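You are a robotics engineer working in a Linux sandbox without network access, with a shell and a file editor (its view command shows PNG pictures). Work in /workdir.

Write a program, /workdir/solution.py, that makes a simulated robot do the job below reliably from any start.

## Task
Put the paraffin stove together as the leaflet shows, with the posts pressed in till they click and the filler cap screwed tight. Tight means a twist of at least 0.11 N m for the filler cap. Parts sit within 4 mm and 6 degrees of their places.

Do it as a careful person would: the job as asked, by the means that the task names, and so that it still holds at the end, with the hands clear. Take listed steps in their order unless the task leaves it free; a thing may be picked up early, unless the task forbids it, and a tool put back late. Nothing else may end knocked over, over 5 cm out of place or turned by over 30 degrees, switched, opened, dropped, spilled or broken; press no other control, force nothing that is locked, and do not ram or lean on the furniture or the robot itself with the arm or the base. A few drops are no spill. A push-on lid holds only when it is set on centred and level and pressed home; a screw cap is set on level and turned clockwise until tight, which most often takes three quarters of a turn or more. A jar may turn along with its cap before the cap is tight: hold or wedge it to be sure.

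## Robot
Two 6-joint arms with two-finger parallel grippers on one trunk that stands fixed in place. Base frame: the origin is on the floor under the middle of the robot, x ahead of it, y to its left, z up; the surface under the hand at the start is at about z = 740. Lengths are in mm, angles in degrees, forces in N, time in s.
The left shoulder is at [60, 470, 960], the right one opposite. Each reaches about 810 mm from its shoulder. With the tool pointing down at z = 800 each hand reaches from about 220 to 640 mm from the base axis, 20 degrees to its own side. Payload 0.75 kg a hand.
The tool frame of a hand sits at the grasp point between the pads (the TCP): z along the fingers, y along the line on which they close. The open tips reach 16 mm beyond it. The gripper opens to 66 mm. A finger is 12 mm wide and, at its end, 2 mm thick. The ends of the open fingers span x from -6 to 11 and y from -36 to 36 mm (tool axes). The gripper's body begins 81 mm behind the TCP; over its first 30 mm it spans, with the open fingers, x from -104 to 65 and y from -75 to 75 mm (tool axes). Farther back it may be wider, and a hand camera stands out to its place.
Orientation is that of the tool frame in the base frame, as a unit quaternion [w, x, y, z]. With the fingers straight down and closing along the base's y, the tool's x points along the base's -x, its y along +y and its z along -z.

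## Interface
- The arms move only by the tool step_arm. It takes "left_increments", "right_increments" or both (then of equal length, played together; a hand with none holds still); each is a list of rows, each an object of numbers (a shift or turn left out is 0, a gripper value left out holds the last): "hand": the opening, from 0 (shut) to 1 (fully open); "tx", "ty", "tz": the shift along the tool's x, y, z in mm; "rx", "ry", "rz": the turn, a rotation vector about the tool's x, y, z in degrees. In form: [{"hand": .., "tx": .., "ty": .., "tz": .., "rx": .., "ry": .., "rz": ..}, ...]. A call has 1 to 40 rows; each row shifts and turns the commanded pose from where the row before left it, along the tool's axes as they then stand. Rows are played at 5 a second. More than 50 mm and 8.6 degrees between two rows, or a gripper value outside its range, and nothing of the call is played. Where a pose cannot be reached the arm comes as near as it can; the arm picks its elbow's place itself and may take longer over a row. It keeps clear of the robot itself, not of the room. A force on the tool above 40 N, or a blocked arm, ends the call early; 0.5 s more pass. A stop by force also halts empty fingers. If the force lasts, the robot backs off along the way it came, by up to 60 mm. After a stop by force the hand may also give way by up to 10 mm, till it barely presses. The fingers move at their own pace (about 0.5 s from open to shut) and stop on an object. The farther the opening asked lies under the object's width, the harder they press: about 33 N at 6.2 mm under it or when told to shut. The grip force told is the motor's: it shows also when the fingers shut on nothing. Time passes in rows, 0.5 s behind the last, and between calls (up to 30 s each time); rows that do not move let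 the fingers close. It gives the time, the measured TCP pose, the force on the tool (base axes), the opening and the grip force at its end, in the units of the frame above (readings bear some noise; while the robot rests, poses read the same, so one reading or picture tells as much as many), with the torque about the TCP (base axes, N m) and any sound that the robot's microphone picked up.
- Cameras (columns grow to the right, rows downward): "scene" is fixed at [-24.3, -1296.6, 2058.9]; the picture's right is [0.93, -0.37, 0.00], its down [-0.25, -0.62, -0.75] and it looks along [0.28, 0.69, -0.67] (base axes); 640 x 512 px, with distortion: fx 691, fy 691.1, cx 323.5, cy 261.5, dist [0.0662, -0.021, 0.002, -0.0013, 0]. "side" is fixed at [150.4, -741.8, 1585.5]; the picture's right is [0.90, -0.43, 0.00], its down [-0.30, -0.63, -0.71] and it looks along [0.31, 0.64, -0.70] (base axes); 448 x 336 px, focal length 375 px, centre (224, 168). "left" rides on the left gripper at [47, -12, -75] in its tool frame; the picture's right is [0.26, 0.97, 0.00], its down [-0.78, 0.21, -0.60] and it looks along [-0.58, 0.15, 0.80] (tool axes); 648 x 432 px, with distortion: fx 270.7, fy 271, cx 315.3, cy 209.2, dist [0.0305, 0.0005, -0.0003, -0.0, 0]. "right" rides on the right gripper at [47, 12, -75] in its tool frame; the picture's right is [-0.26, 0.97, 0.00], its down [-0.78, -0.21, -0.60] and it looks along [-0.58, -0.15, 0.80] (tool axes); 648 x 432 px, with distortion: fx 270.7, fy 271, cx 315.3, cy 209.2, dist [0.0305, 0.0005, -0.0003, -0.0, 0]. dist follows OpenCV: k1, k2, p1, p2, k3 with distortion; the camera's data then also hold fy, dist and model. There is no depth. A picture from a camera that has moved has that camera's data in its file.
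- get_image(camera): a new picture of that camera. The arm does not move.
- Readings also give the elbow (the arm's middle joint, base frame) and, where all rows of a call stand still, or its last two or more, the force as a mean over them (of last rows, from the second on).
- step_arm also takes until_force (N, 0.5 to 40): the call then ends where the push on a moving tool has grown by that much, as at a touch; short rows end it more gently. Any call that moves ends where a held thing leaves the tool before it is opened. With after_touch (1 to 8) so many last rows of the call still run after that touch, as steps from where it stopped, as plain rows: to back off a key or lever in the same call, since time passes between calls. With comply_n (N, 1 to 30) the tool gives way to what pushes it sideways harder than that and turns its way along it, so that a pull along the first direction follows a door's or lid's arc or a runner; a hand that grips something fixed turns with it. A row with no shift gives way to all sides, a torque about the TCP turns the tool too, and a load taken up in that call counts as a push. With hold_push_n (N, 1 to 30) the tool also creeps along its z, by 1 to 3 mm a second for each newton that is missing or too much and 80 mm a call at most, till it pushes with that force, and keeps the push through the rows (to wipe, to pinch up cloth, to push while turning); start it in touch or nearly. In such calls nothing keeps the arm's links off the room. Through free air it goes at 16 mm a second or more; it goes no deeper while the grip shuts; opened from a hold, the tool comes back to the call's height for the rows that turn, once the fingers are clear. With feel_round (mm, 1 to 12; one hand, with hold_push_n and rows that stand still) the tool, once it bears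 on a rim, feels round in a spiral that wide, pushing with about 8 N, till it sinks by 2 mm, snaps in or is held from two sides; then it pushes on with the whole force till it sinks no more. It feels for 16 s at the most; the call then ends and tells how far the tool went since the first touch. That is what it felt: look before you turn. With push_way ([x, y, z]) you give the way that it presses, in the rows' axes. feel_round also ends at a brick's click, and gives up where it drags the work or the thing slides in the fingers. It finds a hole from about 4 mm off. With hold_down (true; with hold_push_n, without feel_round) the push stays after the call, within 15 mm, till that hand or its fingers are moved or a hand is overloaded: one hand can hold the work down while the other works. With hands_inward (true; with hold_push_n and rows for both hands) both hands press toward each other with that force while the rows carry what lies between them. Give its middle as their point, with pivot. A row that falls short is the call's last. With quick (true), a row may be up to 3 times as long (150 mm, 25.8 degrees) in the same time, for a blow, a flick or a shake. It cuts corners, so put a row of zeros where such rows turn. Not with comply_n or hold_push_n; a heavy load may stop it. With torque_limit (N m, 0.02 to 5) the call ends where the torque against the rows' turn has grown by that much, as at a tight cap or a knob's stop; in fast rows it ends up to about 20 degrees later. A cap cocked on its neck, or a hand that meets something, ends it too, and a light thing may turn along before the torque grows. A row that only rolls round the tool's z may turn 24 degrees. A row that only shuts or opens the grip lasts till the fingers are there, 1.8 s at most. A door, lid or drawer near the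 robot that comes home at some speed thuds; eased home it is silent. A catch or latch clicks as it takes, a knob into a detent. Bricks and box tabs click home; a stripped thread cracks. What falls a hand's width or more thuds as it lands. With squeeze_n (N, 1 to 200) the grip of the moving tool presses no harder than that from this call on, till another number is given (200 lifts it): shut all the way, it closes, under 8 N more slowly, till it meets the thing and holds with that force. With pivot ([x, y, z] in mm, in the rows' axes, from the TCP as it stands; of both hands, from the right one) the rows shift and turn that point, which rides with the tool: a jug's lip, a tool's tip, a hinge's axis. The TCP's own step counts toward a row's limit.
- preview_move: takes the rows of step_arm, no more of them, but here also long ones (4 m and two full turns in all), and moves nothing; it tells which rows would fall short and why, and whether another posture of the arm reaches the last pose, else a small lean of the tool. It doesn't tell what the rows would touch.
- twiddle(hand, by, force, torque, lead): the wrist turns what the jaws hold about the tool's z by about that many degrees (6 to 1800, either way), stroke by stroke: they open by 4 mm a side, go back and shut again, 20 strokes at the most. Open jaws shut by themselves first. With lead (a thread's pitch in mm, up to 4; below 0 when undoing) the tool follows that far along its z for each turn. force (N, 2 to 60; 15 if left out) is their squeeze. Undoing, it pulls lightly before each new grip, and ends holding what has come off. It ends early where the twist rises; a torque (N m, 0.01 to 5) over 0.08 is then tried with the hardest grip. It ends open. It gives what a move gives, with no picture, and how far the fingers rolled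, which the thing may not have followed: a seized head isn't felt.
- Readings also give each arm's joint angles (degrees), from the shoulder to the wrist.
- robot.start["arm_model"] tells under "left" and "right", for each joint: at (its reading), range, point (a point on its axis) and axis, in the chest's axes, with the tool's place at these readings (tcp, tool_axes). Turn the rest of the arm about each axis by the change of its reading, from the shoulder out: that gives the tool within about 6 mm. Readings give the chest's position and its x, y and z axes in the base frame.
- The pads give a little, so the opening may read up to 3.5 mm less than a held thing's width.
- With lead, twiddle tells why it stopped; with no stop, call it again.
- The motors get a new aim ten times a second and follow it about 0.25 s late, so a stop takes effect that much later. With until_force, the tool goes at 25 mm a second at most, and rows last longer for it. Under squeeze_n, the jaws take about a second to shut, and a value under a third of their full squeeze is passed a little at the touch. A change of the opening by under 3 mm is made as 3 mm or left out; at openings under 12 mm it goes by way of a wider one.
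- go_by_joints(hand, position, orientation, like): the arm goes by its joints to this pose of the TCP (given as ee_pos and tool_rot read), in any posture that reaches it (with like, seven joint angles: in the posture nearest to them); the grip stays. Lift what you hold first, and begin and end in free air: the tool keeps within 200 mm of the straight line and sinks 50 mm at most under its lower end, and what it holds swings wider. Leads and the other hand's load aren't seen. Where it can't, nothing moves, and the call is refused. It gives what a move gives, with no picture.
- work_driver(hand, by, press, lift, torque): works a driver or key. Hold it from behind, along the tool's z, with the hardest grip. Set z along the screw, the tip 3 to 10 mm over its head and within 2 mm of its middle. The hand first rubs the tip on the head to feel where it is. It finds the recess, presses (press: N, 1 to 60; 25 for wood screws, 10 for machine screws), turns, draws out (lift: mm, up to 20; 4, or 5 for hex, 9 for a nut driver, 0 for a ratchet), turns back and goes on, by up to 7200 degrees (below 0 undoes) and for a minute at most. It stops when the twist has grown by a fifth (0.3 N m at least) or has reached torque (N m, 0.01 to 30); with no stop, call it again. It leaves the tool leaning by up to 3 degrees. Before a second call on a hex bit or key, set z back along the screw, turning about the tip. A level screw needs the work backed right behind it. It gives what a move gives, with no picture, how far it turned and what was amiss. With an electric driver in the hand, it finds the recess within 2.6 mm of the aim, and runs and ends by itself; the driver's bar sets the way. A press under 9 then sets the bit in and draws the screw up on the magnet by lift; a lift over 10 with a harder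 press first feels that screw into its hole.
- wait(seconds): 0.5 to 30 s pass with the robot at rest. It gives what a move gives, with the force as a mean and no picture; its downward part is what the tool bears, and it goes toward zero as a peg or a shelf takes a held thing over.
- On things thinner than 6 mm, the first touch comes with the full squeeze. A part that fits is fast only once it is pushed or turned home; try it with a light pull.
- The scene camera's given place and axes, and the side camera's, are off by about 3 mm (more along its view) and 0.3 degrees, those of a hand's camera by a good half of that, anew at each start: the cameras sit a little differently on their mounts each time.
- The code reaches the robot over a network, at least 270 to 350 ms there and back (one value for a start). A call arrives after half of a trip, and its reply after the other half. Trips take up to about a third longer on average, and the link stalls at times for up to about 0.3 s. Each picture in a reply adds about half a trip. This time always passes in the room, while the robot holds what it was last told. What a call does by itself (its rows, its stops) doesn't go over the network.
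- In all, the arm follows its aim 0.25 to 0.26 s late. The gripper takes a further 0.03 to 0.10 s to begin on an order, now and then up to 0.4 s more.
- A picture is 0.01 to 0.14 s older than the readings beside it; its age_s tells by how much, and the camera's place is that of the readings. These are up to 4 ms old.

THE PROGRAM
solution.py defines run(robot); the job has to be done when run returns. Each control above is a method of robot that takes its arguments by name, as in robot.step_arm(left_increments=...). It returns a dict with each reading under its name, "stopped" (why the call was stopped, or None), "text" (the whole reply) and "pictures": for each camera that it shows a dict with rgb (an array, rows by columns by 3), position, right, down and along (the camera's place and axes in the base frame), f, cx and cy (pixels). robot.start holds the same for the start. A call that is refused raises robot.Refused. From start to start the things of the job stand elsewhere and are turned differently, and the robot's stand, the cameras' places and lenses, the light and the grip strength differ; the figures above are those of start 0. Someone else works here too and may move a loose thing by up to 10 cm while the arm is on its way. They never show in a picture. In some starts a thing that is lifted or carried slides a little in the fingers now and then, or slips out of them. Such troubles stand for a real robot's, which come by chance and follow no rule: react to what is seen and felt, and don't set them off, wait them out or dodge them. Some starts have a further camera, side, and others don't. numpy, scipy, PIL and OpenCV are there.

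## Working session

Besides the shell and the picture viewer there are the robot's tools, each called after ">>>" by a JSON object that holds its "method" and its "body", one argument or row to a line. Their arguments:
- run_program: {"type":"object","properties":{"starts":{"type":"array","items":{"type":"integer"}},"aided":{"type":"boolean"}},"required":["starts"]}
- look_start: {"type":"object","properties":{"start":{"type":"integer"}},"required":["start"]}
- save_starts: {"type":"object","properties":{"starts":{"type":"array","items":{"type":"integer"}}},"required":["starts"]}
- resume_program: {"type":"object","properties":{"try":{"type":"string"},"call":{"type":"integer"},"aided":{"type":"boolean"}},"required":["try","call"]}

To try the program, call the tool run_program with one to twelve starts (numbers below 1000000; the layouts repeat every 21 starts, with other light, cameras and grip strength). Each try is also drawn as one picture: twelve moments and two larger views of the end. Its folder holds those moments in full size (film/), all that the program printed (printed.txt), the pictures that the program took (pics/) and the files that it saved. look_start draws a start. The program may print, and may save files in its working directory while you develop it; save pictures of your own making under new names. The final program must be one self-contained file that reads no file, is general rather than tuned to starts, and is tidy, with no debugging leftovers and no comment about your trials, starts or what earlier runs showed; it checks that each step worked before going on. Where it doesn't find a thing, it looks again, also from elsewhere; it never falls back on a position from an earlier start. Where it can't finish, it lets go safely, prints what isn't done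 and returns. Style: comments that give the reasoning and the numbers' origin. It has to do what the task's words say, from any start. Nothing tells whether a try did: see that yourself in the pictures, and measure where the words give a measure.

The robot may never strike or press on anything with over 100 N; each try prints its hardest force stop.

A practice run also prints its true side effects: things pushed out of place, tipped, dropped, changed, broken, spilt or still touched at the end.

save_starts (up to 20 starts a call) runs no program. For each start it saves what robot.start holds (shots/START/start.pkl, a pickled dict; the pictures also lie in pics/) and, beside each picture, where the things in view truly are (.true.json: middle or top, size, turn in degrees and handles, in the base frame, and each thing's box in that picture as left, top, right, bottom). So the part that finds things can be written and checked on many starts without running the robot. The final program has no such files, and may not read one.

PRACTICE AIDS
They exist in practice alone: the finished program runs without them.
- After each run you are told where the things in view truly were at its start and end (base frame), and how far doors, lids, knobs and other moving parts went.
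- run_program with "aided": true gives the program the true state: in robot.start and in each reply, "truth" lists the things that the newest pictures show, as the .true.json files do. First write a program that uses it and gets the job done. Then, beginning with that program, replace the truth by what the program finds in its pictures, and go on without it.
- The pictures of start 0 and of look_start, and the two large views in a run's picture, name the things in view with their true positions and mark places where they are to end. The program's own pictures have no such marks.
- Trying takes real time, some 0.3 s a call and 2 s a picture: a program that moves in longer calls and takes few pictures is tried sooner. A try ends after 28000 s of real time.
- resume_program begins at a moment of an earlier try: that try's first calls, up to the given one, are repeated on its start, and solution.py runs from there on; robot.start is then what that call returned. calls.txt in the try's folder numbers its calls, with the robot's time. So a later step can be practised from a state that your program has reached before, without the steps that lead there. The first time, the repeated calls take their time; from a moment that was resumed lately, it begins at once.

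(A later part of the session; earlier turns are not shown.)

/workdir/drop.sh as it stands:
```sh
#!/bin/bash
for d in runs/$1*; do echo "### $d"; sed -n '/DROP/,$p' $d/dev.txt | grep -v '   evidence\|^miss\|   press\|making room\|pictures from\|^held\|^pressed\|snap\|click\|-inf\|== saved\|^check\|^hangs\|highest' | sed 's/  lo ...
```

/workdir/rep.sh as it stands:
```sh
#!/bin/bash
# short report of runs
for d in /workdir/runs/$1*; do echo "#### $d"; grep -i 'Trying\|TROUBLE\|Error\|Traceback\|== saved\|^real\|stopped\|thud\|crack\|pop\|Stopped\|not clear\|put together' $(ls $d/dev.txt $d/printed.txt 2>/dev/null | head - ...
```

>>> {"method": "run_program", "body": {
  "starts": [1,4,7,9,12,15,18,20],
  "aided": true
}}

```text
start 1: the program ran to its end; ended at 1377 s after 629 calls; force stops 0; side effects: none; picture: runs/060_start1/film.png
truly, at the start (base frame, mm): stove tank middle [487.0, 19.0, 790.0], turned -85.0 degrees; wick middle [579.0, 300.0, 803.0], turned -103.0 degrees; wick middle [571.0, 266.0, 803.0], turned -103.0 degrees; wick middle [563.0, 233.0, 803.0], turned -103.0 degrees; wick middle [555.0, 200.0, 803.0], turned -103.0 degrees; wick middle [614.0, 291.0, 803.0], turned -103.0 degrees; wick middle [606.0, 258.0, 803.0], turned -103.0 degrees; wick middle [598.0, 225.0, 803.0], turned -103.0 degrees; wick middle [591.0, 192.0, 803.0], turned -103.0 degrees; narrow sleeve middle [426.0, -158.0, 780.0], turned -98.0 degrees; wide sleeve middle [536.0, -373.0, 780.0], turned -116.0 degrees; heat jacket middle [564.0, -200.0, 780.0], turned -90.0 degrees; flame spreader middle [315.0, -161.0, 752.0], turned -96.0 degrees; drip plate middle [384.0, 316.0, 748.0], turned -96.0 degrees; pot support middle [357.0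, -307.0, 756.0], turned -88.0 degrees; post middle [697.0, 435.0, 814.0], turned -79.0 degrees
truly, at the end (base frame, mm): stove tank middle [487.0, 14.0, 790.0], turned -84.0 degrees; wick middle [521.0, 32.0, 803.0], turned -78.0 degrees; wick middle [499.0, 50.0, 803.0], turned -88.0 degrees; wick middle [469.0, 47.0, 803.0], turned -115.0 degrees; wick middle [454.0, -5.0, 803.0], turned -102.0 degrees; wick middle [505.0, -20.0, 803.0], turned -86.0 degrees; wick middle [523.0, 3.0, 803.0], turned -115.0 degrees; narrow sleeve middle [487.0, 15.0, 872.0], turned -82.0 degrees; wide sleeve middle [488.0, 15.0, 872.0], turned -155.0 degrees; heat jacket middle [487.0, 14.0, 872.0], turned -101.0 degrees; flame spreader middle [487.0, 15.0, 916.0], turned 132.0 degrees; drip plate middle [384.0, 316.0, 748.0], turned -96.0 degrees; pot support middle [357.0, -307.0, 756.0], turned -88.0 degrees; post middle [763.0, 451.0, 769.0], turned -72.0 degrees; post middle [430.0, 93.0, 864.0], turned -76.0 degrees; post middle [447.0, -76.0, 864.0], turned -97.0 degrees
TROUBLE the fingers cannot get at the post

start 4: the program ran to its end; ended at 1324 s after 638 calls; force stops 0; side effects: none; picture: runs/060_start4/film.png
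truly, at the start (base frame, mm): stove tank middle [494.0, 19.0, 790.0], turned -87.0 degrees; wick middle [577.0, 304.0, 803.0], turned -96.0 degrees; wick middle [573.0, 270.0, 803.0], turned -96.0 degrees; wick middle [570.0, 236.0, 803.0], turned -96.0 degrees; wick middle [566.0, 203.0, 803.0], turned -96.0 degrees; wick middle [612.0, 300.0, 803.0], turned -96.0 degrees; wick middle [609.0, 267.0, 803.0], turned -96.0 degrees; wick middle [605.0, 233.0, 803.0], turned -96.0 degrees; wick middle [602.0, 199.0, 803.0], turned -96.0 degrees; narrow sleeve middle [422.0, -185.0, 780.0], turned -109.0 degrees; wide sleeve middle [594.0, -372.0, 780.0], turned -113.0 degrees; heat jacket middle [572.0, -202.0, 780.0], turned -87.0 degrees; flame spreader middle [327.0, -163.0, 752.0], turned -99.0 degrees; drip plate middle [382.0, 334.0, 748.0], turned -98.0 degrees; pot support middle [357.0, -348.0, 756.0], turned -95.0 degrees; post middle [582.0, 438.0, 814.0], turned -89.0 degrees
truly, at the end (base frame, mm): stove tank middle [496.0, 19.0, 790.0], turned -87.0 degrees; wick middle [530.0, 35.0, 803.0], turned -95.0 degrees; wick middle [509.0, 55.0, 803.0], turned -90.0 degrees; wick middle [480.0, 53.0, 803.0], turned -88.0 degrees; wick middle [460.0, 32.0, 803.0], turned -101.0 degrees; wick middle [461.0, 3.0, 803.0], turned -96.0 degrees; wick middle [483.0, -16.0, 803.0], turned -89.0 degrees; wick middle [512.0, -15.0, 803.0], turned -92.0 degrees; wick middle [532.0, 6.0, 803.0], turned -118.0 degrees; narrow sleeve middle [497.0, 19.0, 872.0], turned 4.0 degrees; wide sleeve middle [497.0, 20.0, 872.0], turned -40.0 degrees; heat jacket middle [495.0, 20.0, 872.0], turned -53.0 degrees; flame spreader middle [497.0, 19.0, 916.0], turned 29.0 degrees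; drip plate middle [495.0, 19.0, 926.0], turned 152.0 degrees; pot support middle [497.0, 18.0, 937.0], turned -177.0 degrees; post middle [594.0, 24.0, 864.0], turned -49.0 degrees

start 7: the program ran to its end; ended at 1243 s after 591 calls; force stops 0; side effects: none; picture: runs/060_start7/film.png
truly, at the start (base frame, mm): stove tank middle [513.0, 39.0, 790.0], turned -86.0 degrees; wick middle [585.0, 315.0, 803.0], turned -85.0 degrees; wick middle [588.0, 281.0, 803.0], turned -85.0 degrees; wick middle [591.0, 247.0, 803.0], turned -85.0 degrees; wick middle [594.0, 213.0, 803.0], turned -85.0 degrees; wick middle [620.0, 318.0, 803.0], turned -85.0 degrees; wick middle [624.0, 284.0, 803.0], turned -85.0 degrees; wick middle [627.0, 251.0, 803.0], turned -85.0 degrees; wick middle [630.0, 217.0, 803.0], turned -85.0 degrees; narrow sleeve middle [402.0, -189.0, 780.0], turned -70.0 degrees; wide sleeve middle [584.0, -339.0, 780.0], turned -97.0 degrees; heat jacket middle [568.0, -192.0, 780.0], turned -90.0 degrees; flame spreader middle [293.0, -142.0, 752.0], turned -116.0 degrees; drip plate middle [392.0, 369.0, 748.0], turned -98.0 degrees; pot support middle [362.0, -362.0, 756.0], turned -85.0 degrees; post middle [629.0, 455.0, 814.0], turned -105.0 degrees
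truly, at the end (base frame, mm): stove tank middle [513.0, 39.0, 790.0], turned -87.0 degrees; wick middle [547.0, 56.0, 803.0], turned -78.0 degrees; narrow sleeve middle [514.0, 39.0, 872.0], turned -166.0 degrees; wide sleeve middle [514.0, 40.0, 872.0], turned -95.0 degrees; heat jacket middle [514.0, 40.0, 872.0], turned -102.0 degrees; flame spreader middle [515.0, 40.0, 916.0], turned 107.0 degrees; drip plate middle [512.0, 39.0, 926.0], turned 153.0 degrees; pot support middle [514.0, 39.0, 937.0], turned -176.0 degrees; post middle [469.0, -48.0, 864.0], turned -159.0 degrees; post middle [460.0, 121.0, 864.0], turned 174.0 degrees; post middle [611.0, 44.0, 864.0], turned 161.0 degrees; filler cap middle [418.0, 34.0, 805.0], turned -50.0 degrees; wick block middle [606.0, 267.0, 760.0], turned -85.0 degrees; post block middle [619.0, 423.0, 760.0], turned -104.0 degrees

start 9: the program ran to its end; ended at 1385 s after 652 calls; force stops 0; side effects: none; picture: runs/060_start9/film.png
truly, at the start (base frame, mm): stove tank middle [475.0, 24.0, 790.0], turned -88.0 degrees; wick middle [570.0, 318.0, 803.0], turned -90.0 degrees; wick middle [570.0, 284.0, 803.0], turned -90.0 degrees; wick middle [570.0, 250.0, 803.0], turned -90.0 degrees; wick middle [570.0, 216.0, 803.0], turned -90.0 degrees; wick middle [606.0, 318.0, 803.0], turned -90.0 degrees; wick middle [606.0, 284.0, 803.0], turned -90.0 degrees; wick middle [606.0, 250.0, 803.0], turned -90.0 degrees; wick middle [606.0, 216.0, 803.0], turned -90.0 degrees; narrow sleeve middle [392.0, -159.0, 780.0], turned -62.0 degrees; wide sleeve middle [562.0, -364.0, 780.0], turned -93.0 degrees; heat jacket middle [551.0, -193.0, 780.0], turned -92.0 degrees; flame spreader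 middle [286.0, -127.0, 752.0], turned -85.0 degrees; drip plate middle [412.0, 324.0, 748.0], turned -90.0 degrees; pot support middle [356.0, -335.0, 756.0], turned -98.0 degrees; post middle [617.0, 457.0, 814.0], turned -83.0 degrees
truly, at the end (base frame, mm): stove tank middle [476.0, 23.0, 790.0], turned -88.0 degrees; wick middle [511.0, 39.0, 803.0], turned -90.0 degrees; wick middle [489.0, 59.0, 803.0], turned -90.0 degrees; wick middle [460.0, 58.0, 803.0], turned -91.0 degrees; wick middle [441.0, 8.0, 803.0], turned -107.0 degrees; wick middle [462.0, -12.0, 803.0], turned -89.0 degrees; wick middle [492.0, -11.0, 803.0], turned -89.0 degrees; wick middle [511.0, 10.0, 803.0], turned -120.0 degrees; narrow sleeve middle [476.0, 24.0, 872.0], turned -101.0 degrees; wide sleeve middle [477.0, 23.0, 872.0], turned -141.0 degrees; heat jacket middle [476.0, 25.0, 872.0], turned -37.0 degrees; flame spreader middle [476.0, 25.0, 916.0], turned 133.0 degrees; drip plate middle [476.0, 25.0, 926.0], turned -88.0 degrees; pot support middle [478.0, 23.0, 937.0], turned -177.0 degrees; post middle [574.0, 27.0, 864.0], turned -133.0 degrees; post middle [424.0, 107.0, 864.0], turned -77.0 degrees

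start 12: the program ran to its end; ended at 1334 s after 599 calls; force stops 0; side effects: none; picture: runs/060_start12/film.png
truly, at the start (base frame, mm): stove tank middle [489.0, 37.0, 790.0], turned -95.0 degrees; wick middle [549.0, 309.0, 803.0], turned -94.0 degrees; wick middle [547.0, 276.0, 803.0], turned -94.0 degrees; wick middle [545.0, 242.0, 803.0], turned -94.0 degrees; wick middle [543.0, 208.0, 803.0], turned -94.0 degrees; wick middle [585.0, 307.0, 803.0], turned -94.0 degrees; wick middle [583.0, 273.0, 803.0], turned -94.0 degrees; wick middle [581.0, 239.0, 803.0], turned -94.0 degrees; wick middle [579.0, 205.0, 803.0], turned -94.0 degrees; narrow sleeve middle [389.0, -193.0, 780.0], turned -87.0 degrees; wide sleeve middle [553.0, -365.0, 780.0], turned -100.0 degrees; heat jacket middle [546.0, -186.0, 780.0], turned -80.0 degrees; flame spreader middle [290.0, -161.0, 752.0], turned -77.0 degrees; drip plate middle [384.0, 342.0, 748.0], turned -90.0 degrees; pot support middle [359.0, -334.0, 756.0], turned -91.0 degrees; post middle [679.0, 378.0, 814.0], turned -107.0 degrees
truly, at the end (base frame, mm): stove tank middle [490.0, 38.0, 790.0], turned -95.0 degrees; wick middle [527.0, 49.0, 803.0], turned -88.0 degrees; wick middle [508.0, 72.0, 803.0], turned -86.0 degrees; wick middle [479.0, 74.0, 803.0], turned -66.0 degrees; wick middle [454.0, 27.0, 803.0], turned -85.0 degrees; wick middle [473.0, 5.0, 803.0], turned -86.0 degrees; wick middle [501.0, 2.0, 803.0], turned -80.0 degrees; wick middle [524.0, 20.0, 803.0], turned -110.0 degrees; narrow sleeve middle [491.0, 39.0, 872.0], turned 48.0 degrees; wide sleeve middle [492.0, 40.0, 872.0], turned 37.0 degrees; heat jacket middle [491.0, 40.0, 872.0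], turned -23.0 degrees; flame spreader middle [492.0, 39.0, 916.0], turned 125.0 degrees; drip plate middle [491.0, 38.0, 926.0], turned 145.0 degrees; pot support middle [491.0, 40.0, 937.0], turned 177.0 degrees; post middle [434.0, -42.0, 864.0], turned 63.0 degrees; post middle [449.0, 127.0, 864.0], turned 155.0 degrees

start 15: the program ran to its end; ended at 1373 s after 645 calls; force stops 0; side effects: none; picture: runs/060_start15/film.png
truly, at the start (base frame, mm): stove tank middle [506.0, 23.0, 790.0], turned -97.0 degrees; wick middle [566.0, 319.0, 803.0], turned -89.0 degrees; wick middle [566.0, 285.0, 803.0], turned -89.0 degrees; wick middle [567.0, 251.0, 803.0], turned -89.0 degrees; wick middle [567.0, 217.0, 803.0], turned -89.0 degrees; wick middle [602.0, 320.0, 803.0], turned -89.0 degrees; wick middle [602.0, 286.0, 803.0], turned -89.0 degrees; wick middle [603.0, 252.0, 803.0], turned -89.0 degrees; wick middle [603.0, 218.0, 803.0], turned -89.0 degrees; narrow sleeve middle [408.0, -163.0, 780.0], turned -91.0 degrees; wide sleeve middle [582.0, -360.0, 780.0], turned -63.0 degrees; heat jacket middle [543.0, -212.0, 780.0], turned -89.0 degrees; flame spreader middle [303.0, -141.0, 752.0], turned -93.0 degrees; drip plate middle [392.0, 334.0, 748.0], turned -91.0 degrees; pot support middle [344.0, -329.0, 756.0], turned -88.0 degrees; post middle [636.0, 439.0, 814.0], turned -81.0 degrees
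truly, at the end (base frame, mm): stove tank middle [534.0, 36.0, 790.0], turned -94.0 degrees; wick middle [570.0, 47.0, 803.0], turned -84.0 degrees; wick middle [551.0, 70.0, 803.0], turned -77.0 degrees; wick middle [522.0, 72.0, 803.0], turned -65.0 degrees; wick middle [498.0, 24.0, 803.0], turned -106.0 degrees; wick middle [517.0, 3.0, 803.0], turned -73.0 degrees; wick middle [546.0, 0.0, 803.0], turned -84.0 degrees; wick middle [567.0, 19.0, 803.0], turned -75.0 degrees; narrow sleeve middle [535.0, 37.0, 872.0], turned 14.0 degrees; wide sleeve middle [535.0, 38.0, 872.0], turned -67.0 degrees; heat jacket middle [533.0, 35.0, 872.0], turned -108.0 degrees; flame spreader middle [535.0, 37.0, 916.0], turned 32.0 degrees; drip plate middle [532.0, 35.0, 926.0], turned 145.0 degrees; pot support middle [533.0, 35.0, 937.0], turned 177.0 degrees; post middle [632.0, 28.0, 864.0], turned -82.0 degrees; post middle [491.0, 124.0, 864.0], turned -23.0 degrees

start 18: the program ran to its end; ended at 1346 s after 611 calls; force stops 0; side effects: none; picture: runs/060_start18/film.png
truly, at the start (base frame, mm): stove tank middle [489.0, 24.0, 790.0], turned -84.0 degrees; wick middle [580.0, 312.0, 803.0], turned -99.0 degrees; wick middle [575.0, 278.0, 803.0], turned -99.0 degrees; wick middle [569.0, 244.0, 803.0], turned -99.0 degrees; wick middle [564.0, 211.0, 803.0], turned -99.0 degrees; wick middle [616.0, 306.0, 803.0], turned -99.0 degrees; wick middle [610.0, 272.0, 803.0], turned -99.0 degrees; wick middle [605.0, 239.0, 803.0], turned -99.0 degrees; wick middle [599.0, 205.0, 803.0], turned -99.0 degrees; narrow sleeve middle [394.0, -158.0, 780.0], turned -88.0 degrees; wide sleeve middle [582.0, -367.0, 780.0], turned -110.0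 degrees; heat jacket middle [566.0, -213.0, 780.0], turned -83.0 degrees; flame spreader middle [297.0, -142.0, 752.0], turned -84.0 degrees; drip plate middle [378.0, 307.0, 748.0], turned -92.0 degrees; pot support middle [361.0, -312.0, 756.0], turned -87.0 degrees; post middle [562.0, 452.0, 814.0], turned -90.0 degrees
truly, at the end (base frame, mm): stove tank middle [490.0, 23.0, 790.0], turned -84.0 degrees; wick middle [523.0, 42.0, 803.0], turned -86.0 degrees; wick middle [501.0, 60.0, 803.0], turned -86.0 degrees; wick middle [472.0, 57.0, 803.0], turned -118.0 degrees; wick middle [453.0, 34.0, 803.0], turned -105.0 degrees; wick middle [456.0, 5.0, 803.0], turned -118.0 degrees; wick middle [479.0, -13.0, 803.0], turned -97.0 degrees; wick middle [508.0, -10.0, 803.0], turned -91.0 degrees; wick middle [526.0, 12.0, 803.0], turned -115.0 degrees; narrow sleeve middle [490.0, 24.0, 872.0], turned 179.0 degrees; wide sleeve middle [491.0, 25.0, 872.0], turned -105.0 degrees; heat jacket middle [491.0, 25.0, 872.0], turned -87.0 degrees; flame spreader middle [490.0, 25.0, 916.0], turned 141.0 degrees; drip plate middle [378.0, 307.0, 748.0], turned -92.0 degrees; pot support middle [361.0, -312.0, 756.0], turned -87.0 degrees; post middle [588.0, 34.0, 864.0], turned -97.0 degrees
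TROUBLE the fingers cannot get at the post

start 20: the program ran to its end; ended at 1356 s after 647 calls; force stops 0; side effects: none; picture: runs/060_start20/film.png
truly, at the start (base frame, mm): stove tank middle [482.0, 41.0, 790.0], turned -93.0 degrees; wick middle [583.0, 313.0, 803.0], turned -81.0 degrees; wick middle [588.0, 280.0, 803.0], turned -81.0 degrees; wick middle [593.0, 246.0, 803.0], turned -81.0 degrees; wick middle [598.0, 212.0, 803.0], turned -81.0 degrees; wick middle [618.0, 319.0, 803.0], turned -81.0 degrees; wick middle [623.0, 285.0, 803.0], turned -81.0 degrees; wick middle [629.0, 252.0, 803.0], turned -81.0 degrees; wick middle [634.0, 218.0, 803.0], turned -81.0 degrees; narrow sleeve middle [429.0, -162.0, 780.0], turned -79.0 degrees; wide sleeve middle [531.0, -397.0, 780.0], turned -87.0 degrees; heat jacket middle [545.0, -195.0, 780.0], turned -90.0 degrees; flame spreader middle [336.0, -138.0, 752.0], turned -87.0 degrees; drip plate middle [385.0, 322.0, 748.0], turned -96.0 degrees; pot support middle [356.0, -340.0, 756.0], turned -99.0 degrees; post middle [621.0, 474.0, 814.0], turned -122.0 degrees
truly, at the end (base frame, mm): stove tank middle [484.0, 41.0, 790.0], turned -93.0 degrees; wick middle [519.0, 54.0, 803.0], turned -78.0 degrees; wick middle [500.0, 75.0, 803.0], turned -78.0 degrees; wick middle [472.0, 77.0, 803.0], turned -77.0 degrees; wick middle [467.0, 7.0, 803.0], turned -106.0 degrees; wick middle [450.0, 57.0, 803.0], turned -82.0 degrees; wick middle [449.0, 28.0, 803.0], turned -103.0 degrees; wick middle [496.0, 5.0, 803.0], turned -91.0 degrees; wick middle [519.0, 25.0, 803.0], turned -110.0 degrees; narrow sleeve middle [484.0, 42.0, 872.0], turned -63.0 degrees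; wide sleeve middle [485.0, 43.0, 872.0], turned -123.0 degrees; heat jacket middle [485.0, 41.0, 872.0], turned -95.0 degrees; flame spreader middle [484.0, 42.0, 916.0], turned 169.0 degrees; drip plate middle [483.0, 41.0, 926.0], turned -93.0 degrees; pot support middle [484.0, 41.0, 937.0], turned 177.0 degrees; post middle [430.0, -41.0, 864.0], turned -144.0 degrees
```

```bash
cd /workdir && ./rep.sh 060 && ./drop.sh 060_start1 45 | head -150
```

```text
#### /workdir/runs/060_start1
s0@50 s1@106 s2@300 Trying again, as the flame spreader did not go in.
Trying again, as the flame spreader did not go in.
s3@426 Trying again, as the post slipped out.
f1@442 Trying again, as the fingers missed the post.
f2@517 Trying again, as the fingers missed the post.
f3@547 Trying again, as the fingers missed the post.
f4@571 Trying again, as the fingers cannot get at the post.
f5@580 Trying again, as the fingers cannot get at the post.
f6@588 Trying again, as the fingers missed the post.
f7@612 Trying again, as the fingers cannot get at the post.
f8@621 TROUBLE the fingers cannot get at the post
end@629 real 1596s cpu 199s calls 630
#### /workdir/runs/060_start12
s0@50 s1@104 s2@311 s3@422   [477] !! step_arm None ['heard: thud']
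Trying again, as the post slipped out.
f1@484 s4@515 s5@550   [558] !! step_arm stopped in row 11 (right hand): the held thing left the tool; the commanded pose is now the measured one ['heard: thud', 'stopped 
Trying again, as stopped in row 11 (right hand): the held thing left the tool; the commanded pose is now the measured one.
f2@565 s6@596 real 1557s cpu 155s calls 600
#### /workdir/runs/060_start15
s0@50 Trying again, as the tank is not where it should be.
f1@57 f2@91 s1@159 s2@360 s3@473 Trying again, as the post slipped out.
f3@517 s4@582 s5@619 s6@642 real 1611s cpu 148s calls 646
#### /workdir/runs/060_start18
s0@50 s1@112 s2@316 s3@425   [459] !! step_arm None ['heard: thud']
Trying again, as the post slipped out.
f1@466 Trying again, as the fingers missed the post.
f2@515 Trying again, as the fingers missed the post.
f3@540 Trying again, as the post is not where it should be.
f4@564 Trying again, as the post is not where it should be.
f5@578 Trying again, as the fingers cannot get at the post.
f6@587 Trying again, as the fingers cannot get at the post.
f7@595 Trying again, as the fingers cannot get at the post.
f8@603 TROUBLE the fingers cannot get at the post
end@611 real 1468s cpu 161s calls 612
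#### /workdir/runs/060_start20
s0@50 s1@109 s2@305 s3@415 Trying again, as the post slipped out.
f1@454 Trying again, as the fingers cannot get at the post.
f2@492 Trying again, as the post needs a better hold to be pressed home.
s4@585 s5@621 s6@644 real 1547s cpu 142s calls 648
#### /workdir/runs/060_start4
s0@50 s1@106 s2@301 s3@407 Trying again, as the post slipped out.
f1@472 Trying again, as the post needs a better hold to be pressed home.
s4@572 s5@611 s6@635 real 1532s cpu 136s calls 639
#### /workdir/runs/060_start7
s0@50 Trying again, as the filler cap did not go in.
s1@120 s2@310 s3@421   [483] !! step_arm None ['heard: thud']
Trying again, as the post slipped out.
f1@490 s4@522 s5@555 Trying again, as the pot support did not go in.
s6@588 real 1421s cpu 134s calls 592
#### /workdir/runs/060_start9
s0@50 s1@111 s2@313 s3@425 Trying again, as the post slipped out.
f1@442 Trying again, as the post needs a better hold to be pressed home.
s4@588 s5@626 s6@649 real 1553s cpu 140s calls 653
### runs/060_start1
>> DROP post row 3 at [699.02 426.82 840.17]
Trying again, as the post slipped out.
  guess post [700.87 427.94 747.85] 0.0 11.1 [702.12 428.16 749.46] 3.0
  rod [580.84 319.5   13.1 ] [ 0.95 -0.26 -0.15] 52.55
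  guess post [580.8  319.46 754.23] 81.0 16.7 [645.66 308.98 746.03] 86.0
   found post mid [580.79 319.46 754.21] axis [-0.95  0.26  0.15] | truth [[763.0, 451.0, 769.0]]
plan post left 9.2 32.0 [ -1.  66.  34. -22.  61.  58.] [-47.  31.  88.   5.  30.  -1.]
grasp [-0.97 -0.31 -1.4 ] opening 8.4 [0.55, 0.55]
  lower z 3.6 tilt 1.2 [-0.4  1.   7.2]
plan post left 9.0 44.0 [-11.  55.  61.   6.  20.  -2.] [-63.  57.  47.  41.  45. -57.]
grasp [ 1.08 -0.68 -1.57] opening 8.4 [0.5, 0.5]
  lower z 3.7 tilt 1.1 [-0.7 -0.2  7.1]
lay out 5.5 456 [-12.29   0.   109.55 155.88   0.    90.  ] [-18.  46.  90.   7.  23.  -4.] [420.   520.   741.32] [ 0.39 -0.92 -0.  ] [ -12.   49.   92.   34.   61. -144
grasp [ 2.22 -0.46  6.79] opening 0.0 [0.03, 0.04]
Trying again, as the fingers missed the post.
  rod [732.57 435.49  80.56] [-0.41  0.01 -0.91] 21.69
  rod [395.06 265.84  93.52] [-0.33  0.57  0.75] 46.41
   found post mid [394.75 265.53 834.02] axis [-0.33  0.57  0.75] | truth [[763.0, 451.0, 769.0]]
lay out 11.6 456 [-12.49   0.    64.97 142.8    0.   109.58] [-39.  52.  68.  17.  93.  18.] [499.99 519.99 741.69] [-0.37  0.93  0.  ] [ 12.  47.  89. -17.  43.  96.]
grasp [-4.83 -0.23  5.75] opening 0.0 [0.01, 0.01]
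Trying again, as the fingers missed the post.
  rod [349.66  67.73  79.67] [ 0.13 -0.85 -0.51] 30.91
   found post mid [349.39  67.46 819.32] axis [-0.14  0.85  0.51] | truth [[763.0, 451.0, 769.0]]
lay out 9.0 456 [-10.67   2.27  73.92 161.3  -16.95  66.81] [-56.  39.  87.   7.  37.  30.] [419.99 519.99 741.4 ] [ 0.39 -0.92 -0.  ] [ -11.   58.   83.   37.   78. -137
grasp [ 1.98 -2.38  8.29] opening 0.0 [0.11, 0.14]
Trying again, as the fingers missed the post.
  rod [370.02  33.01  25.52] [-0.07  0.94  0.34] 38.41
   found post mid [369.93  32.92 765.16] axis [-0.07  0.94  0.34] | truth [[763.0, 451.0, 769.0]]
lay out -14.0 456 [-12.29   0.   109.55 155.88   0.    90.  ] [-52.  49.  77.  -3.  47.  39.] [419.99 519.99 741.43] [ 0.39 -0.92 -0.  ] [ -12.   49.   92.   34.   61. -1
Trying again, as the fingers cannot get at the post.
  rod [369.79 -24.82  34.  ] [ 0.02 -0.88  0.47] 50.28
   found post mid [369.67 -24.94 773.52] axis [ 0.02 -0.89  0.46] | truth [[763.0, 451.0, 769.0]]
lay out -14.9 456 [-12.22  -2.6  104.97 -10.99 104.57   8.43] [-62.  63.  49.  11.  53.  19.] [419.99 519.99 741.51] [ 0.39 -0.92 -0.  ] [ -9.  39. 108.  39.  36.  28.]
Trying again, as the fingers cannot get at the post.
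  rod [367.7   34.84  29.1 ] [ 0.08 -0.92 -0.39] 37.11
   found post mid [367.6   34.74 768.85] axis [-0.08  0.91  0.4 ] | truth [[763.0, 451.0, 769.0]]
lay out -8.6 456 [-10.91   0.   113.92 166.3    0.    68.88] [-49.  44.  87. -19.  34.  54.] [419.99 519.99 741.54] [ 0.39 -0.92 -0.  ] [ -17.   57.   83.   40.   75. -15
grasp [ 3.6  -1.05  7.06] opening 0.0 [0.11, 0.1]
Trying again, as the fingers missed the post.
  rod [370.59 -29.54  33.97] [-0.03  0.88 -0.47] 50.82
   found post mid [370.47 -29.66 773.67] axis [ 0.03 -0.89  0.46] | truth [[763.0, 451.0, 769.0]]
lay out -15.1 456 [-10.51  -4.68 106.5  -18.82  88.56  18.82] [-65.  56.  69.  34.  24.  -6.] [419.99 519.99 741.67] [ 0.39 -0.92 -0.  ] [ -5.  35. 121.  83.  11. -14.]
Trying again, as the fingers cannot get at the post.
  rod [370.58  25.67  24.62] [-0.07  0.94  0.33] 34.98
   found post mid [370.49  25.59 764.54] axis [-0.08  0.94  0.33] | truth [[763.0, 451.0, 769.0]]
### runs/060_start12
>> DROP post row 9 at [670.29 353.6  953.9 ]
  [477] !! step_arm None ['heard: thud']
Trying again, as the post slipped out.
  guess post [674.46 378.07 744.34] 0.0 63.0 [674.51 378.14 744.47] 0.0
   found post mid [674.6  378.17 810.97] axis [0. 0. 1.] | truth [[679.0, 379.0, 814.0]]
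plan post left 13.2 38.0 [-8. 49. 69.  1. 22. -8.] [-58.  48.  60.  22.  37. -42.]
grasp [-2.04 -0.95  0.06] opening 8.4 [0.54, 0.54]
  lower z 2.6 tilt 0.7 [ 2.3 -2.2  6.8]
plan drip plate left 14.4 6.0 [-41.  41. 100.   6.  40. -40.] [-45.  36.  69.  -2.  67.  87.]
grasp [-1.21 -1.14 -2.15] opening 2.8 [0.52, 0.51]
  lower z 5.3 tilt 0.2 [ 0.1 -0.4 -1. ]
plan pot support right 1.8 48.0 [   9.   56.   84.   42.   74. -143.] [45. 46. 62. -8. 23. 18.]
grasp [1.19 1.24 0.62] opening 57.6 [0.21, 0.26]
  [558] !! step_arm stopped in row 11 (right hand): the held thing left the tool; the commanded pose is now the measured one ['heard: thud', 'stopped in row 11 (right han
Trying again, as stopped in row 11 (right hand): the held thing left the tool; the commanded pose is now the measured one.
  guess pot support [ 353.73 -333.15  738.53] 0.0 108.0 [ 349.47 -338.84  740.07] 0.0
  guess pot support [ 350.19 -339.63  738.53] 0.0 134.8 [ 349.56 -339.15  739.69] 0.0
  guess pot support [ 350.21 -339.63  756.56] 0.0 108.2 [ 349.35 -338.98  740.3 ] 0.0
  guess pot support [ 350.23 -339.64  774.57] 0.0 107.8 [ 349.33 -338.97  740.49] 0.0
  guess pot support [ 348.43 -340.16  738.55] 0.0 135.0 [ 349.19 -339.27  739.78] 0.0
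  guess pot support [ 348.23 -338.94  738.55] 0.0 134.9 [ 349.14 -339.07  739.76] 0.0
  guess pot support [ 348.11 -338.36  738.55] 0.0 134.8 [ 349.12 -338.98  739.76] 0.0
   found pot support mid [ 349.2  -339.31  755.78] axis [ 0. -0.  1.] | truth [[355.0, -338.0, 756.0]]
plan pot support right 1.3 42.0 [   9.   52.   88.   39.   69. -142.] [45. 48. 56. -3. 33. 13.]
grasp [-0.81 -0.09 -0.33] opening 57.6 [0.31, 0.31]
  lower z 2.6 tilt 0.5 [ 1.5 -0.1 -2.3]
real 1557s cpu 155s calls 600
### runs/060_start15
>> DROP post row 3 at [642.23 408.63 835.45]
Trying again, as the post slipped out.
  guess post [641.97 407.22 742.67] 0.0 41.0 [642.17 407.77 738.  ] 3.0
   found post mid [645.09 405.8  804.41] axis [ 0.04 -0.03  1.  ] | truth [[631.0, 29.0, 864.0]]
plan post left 9.8 30.0 [  3.  62.  42. -30.  72.  84.] [-40.  36.  79.   6.  34.  -8.]
grasp [ 0.09  0.27 -0.94] opening 8.4 [0.44, 0.45]
  lower z -2.9 tilt 0.3 [ 0.2 -0.1  8.3]
plan post left 10.8 44.0 [-17.  47.  76.  55.  31. -77.] [-58.  56.  49.  36.  42. -52.]
grasp [ 1.92  0.42 -0.49] opening 8.5 [0.6, 0.6]
  lower z 2.7 tilt 0.4 [-0.9 -2.2  7.8]
plan drip plate left 12.9 6.0 [-42.  44.  95.   8.  44. -35.] [-42.  44.  55.   0.  75.  95.]
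grasp [-0.19 -0.69 -3.59] opening 2.8 [0.55, 0.56]
  lower z 4.9 tilt 0.5 [-0.1 -0.4 -1.5]
plan pot support right 1.4 48.0 [  11.   56.   84.   40.   77. -148.] [41. 55. 47.  0. 32.  1.]
grasp [-1.37  0.61  0.85] opening 57.5 [0.22, 0.22]
  lower z 3.8 tilt 0.6 [ 0.8  0.8 -1.9]
real 1611s cpu 148s calls 646
### runs/060_start18
>> DROP post row 8 at [558.22 388.63 923.61]
  [459] !! step_arm None ['heard: thud']
Trying again, as the post slipped out.
  rod [362.59 242.73  77.55] [-0.39  0.58  0.72] 47.99
  guess post [362.5  243.01 815.39] 44.0 5.8 [383.   199.23 770.55] 47.0
   found post mid [362.5  243.01 815.39] axis [-0.39  0.58  0.72] | truth [[587.0, 34.0, 864.0]]
plan post left 10.1 50.0 [  8.  54.  66. -51.  77. 118.] [-62.  55.  54.  49.  39. -70.]
grasp [-2.13  0.52  0.52] opening 8.8 [0.36, 0.35]
  lower z 3.2 tilt 0.8 [ 0.9 -1.7  7.5]
lay out 10.4 144 [-12.29   0.    69.55 155.88   0.    90.  ] [-40.  40.  87.   4.  68.  13.] [460.   520.   736.75] [ 0.14  0.99 -0.  ] [ 20.  52.  86. -31.  61. 136.]
grasp [-1.09 -0.55  8.38] opening 0.0 [0.04, 0.04]
Trying again, as the fingers missed the post.
  rod [456.91  86.94  80.47] [-0.85  0.07  0.52] 39.81
  guess post [456.82  87.24 818.82] 59.0 8.4 [524.52  79.62 788.43] 58.0
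   found post mid [456.82  87.24 818.81] axis [-0.85  0.07  0.52] | truth [[588.0, 34.0, 864.0]]
lay out -5.4 144 [ -10.67   -2.27  113.92 -161.3   -16.95  -66.81] [-48.  42.  77.   5.  45. -55.] [300.   520.   736.55] [ 0.06  1.   -0.  ] [ 40.  50. 104. -27.  69. 14
grasp [2.58 2.13 7.07] opening 0.0 [0.13, 0.13]
Trying again, as the fingers missed the post.
  rod [561.23  19.22 103.13] [ 0.48  0.18 -0.86] 10.31
  rod [408.08 -58.9    3.46] [-0.84  0.54  0.01] 24.96
  rod [416.23 117.11  78.68] [-0.37  0.16  0.92] 44.95
   found post mid [416.15 117.4  816.89] axis [-0.37  0.16  0.92] | truth [[588.0, 34.0, 864.0]]
plan post left 13.0 2.0 [-45.  44.  68.  -1.  69. 157.] [-45.  32.  83.  -0.  38.  -2.]
Trying again, as the post is not where it should be.
  rod [362.15  50.02  62.8 ] [-0.28 -0.34  0.9 ] 41.42
  guess post [362.09  50.25 801.16] 26.0 7.2 [380.59  60.8  740.38] 26.0
   found post mid [362.09  50.25 801.18] axis [-0.28 -0.33  0.9 ] | truth [[588.0, 34.0, 864.0]]
plan post left 15.6 20.0 [-59.  41.  80.  10.  40.  27.] [-45.  30.  89.   0.  29.  -2.]
Trying again, as the post is not where it should be.
  rod [371.59  32.51  26.89] [ 0.11 -0.93 -0.36] 41.45
   found post mid [371.57  32.61 765.31] axis [-0.11  0.93  0.36] | truth [[588.0, 34.0, 864.0]]
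lay out -13.7 144 [-10.91   0.   113.92 166.3    0.    68.88] [-47.  45.  88. -29.  30.  58.] [460.  520.  736.7] [ 0.14  0.99 -0.  ] [ 29.  62.  72. -35.  79. 143.]
Trying again, as the fingers cannot get at the post.
  rod [374.11  -9.64  33.74] [ 0.01  0.89 -0.46] 52.71
   found post mid [374.07  -9.51 772.24] axis [-0.01 -0.88  0.47] | truth [[588.0, 34.0, 864.0]]
lay out -14.0 144 [-12.22  -2.6  104.97 -10.99 104.57   8.43] [-60.  60.  54.   5.  49.  23.] [300.   520.   736.47] [-0.06 -1.    0.  ] [-11.  26. 142.  82.  16.  -1.]
Trying again, as the fingers cannot get at the post.
  rod [369.98  28.61  31.28] [-0.16  0.89  0.43] 43.84
  guess post [369.95  28.73 769.63] 65.0 3.3 [380.25 -32.16 741.06] 64.0
   found post mid [369.95  28.73 769.62] axis [-0.16  0.89  0.42] | truth [[588.0, 34.0, 864.0]]
lay out -10.4 144 [-10.91   0.   113.92 166.3    0.    68.88] [-49.  44.  85. -18.  34.  43.] [460.   520.   736.61] [-0.14 -0.99  0.  ] [ -20.   52.   97.   54.   58. -1
Trying again, as the fingers cannot get at the post.
  rod [374.98 -17.92  36.36] [-0.01  0.87 -0.5 ] 49.63
   found post mid [374.94 -17.78 774.85] axis [ 0.01 -0.86  0.5 ] | truth [[588.0, 34.0, 864.0]]
lay out -12.0 144 [-11.41  -5.08 104.97 -21.95 103.27  16.84] [-64.  58.  59.  23.  42.   1.] [300.   520.   736.43] [ 0.06  1.   -0.  ] [ 22.  42. 108.  -5.  58. -65.]
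```

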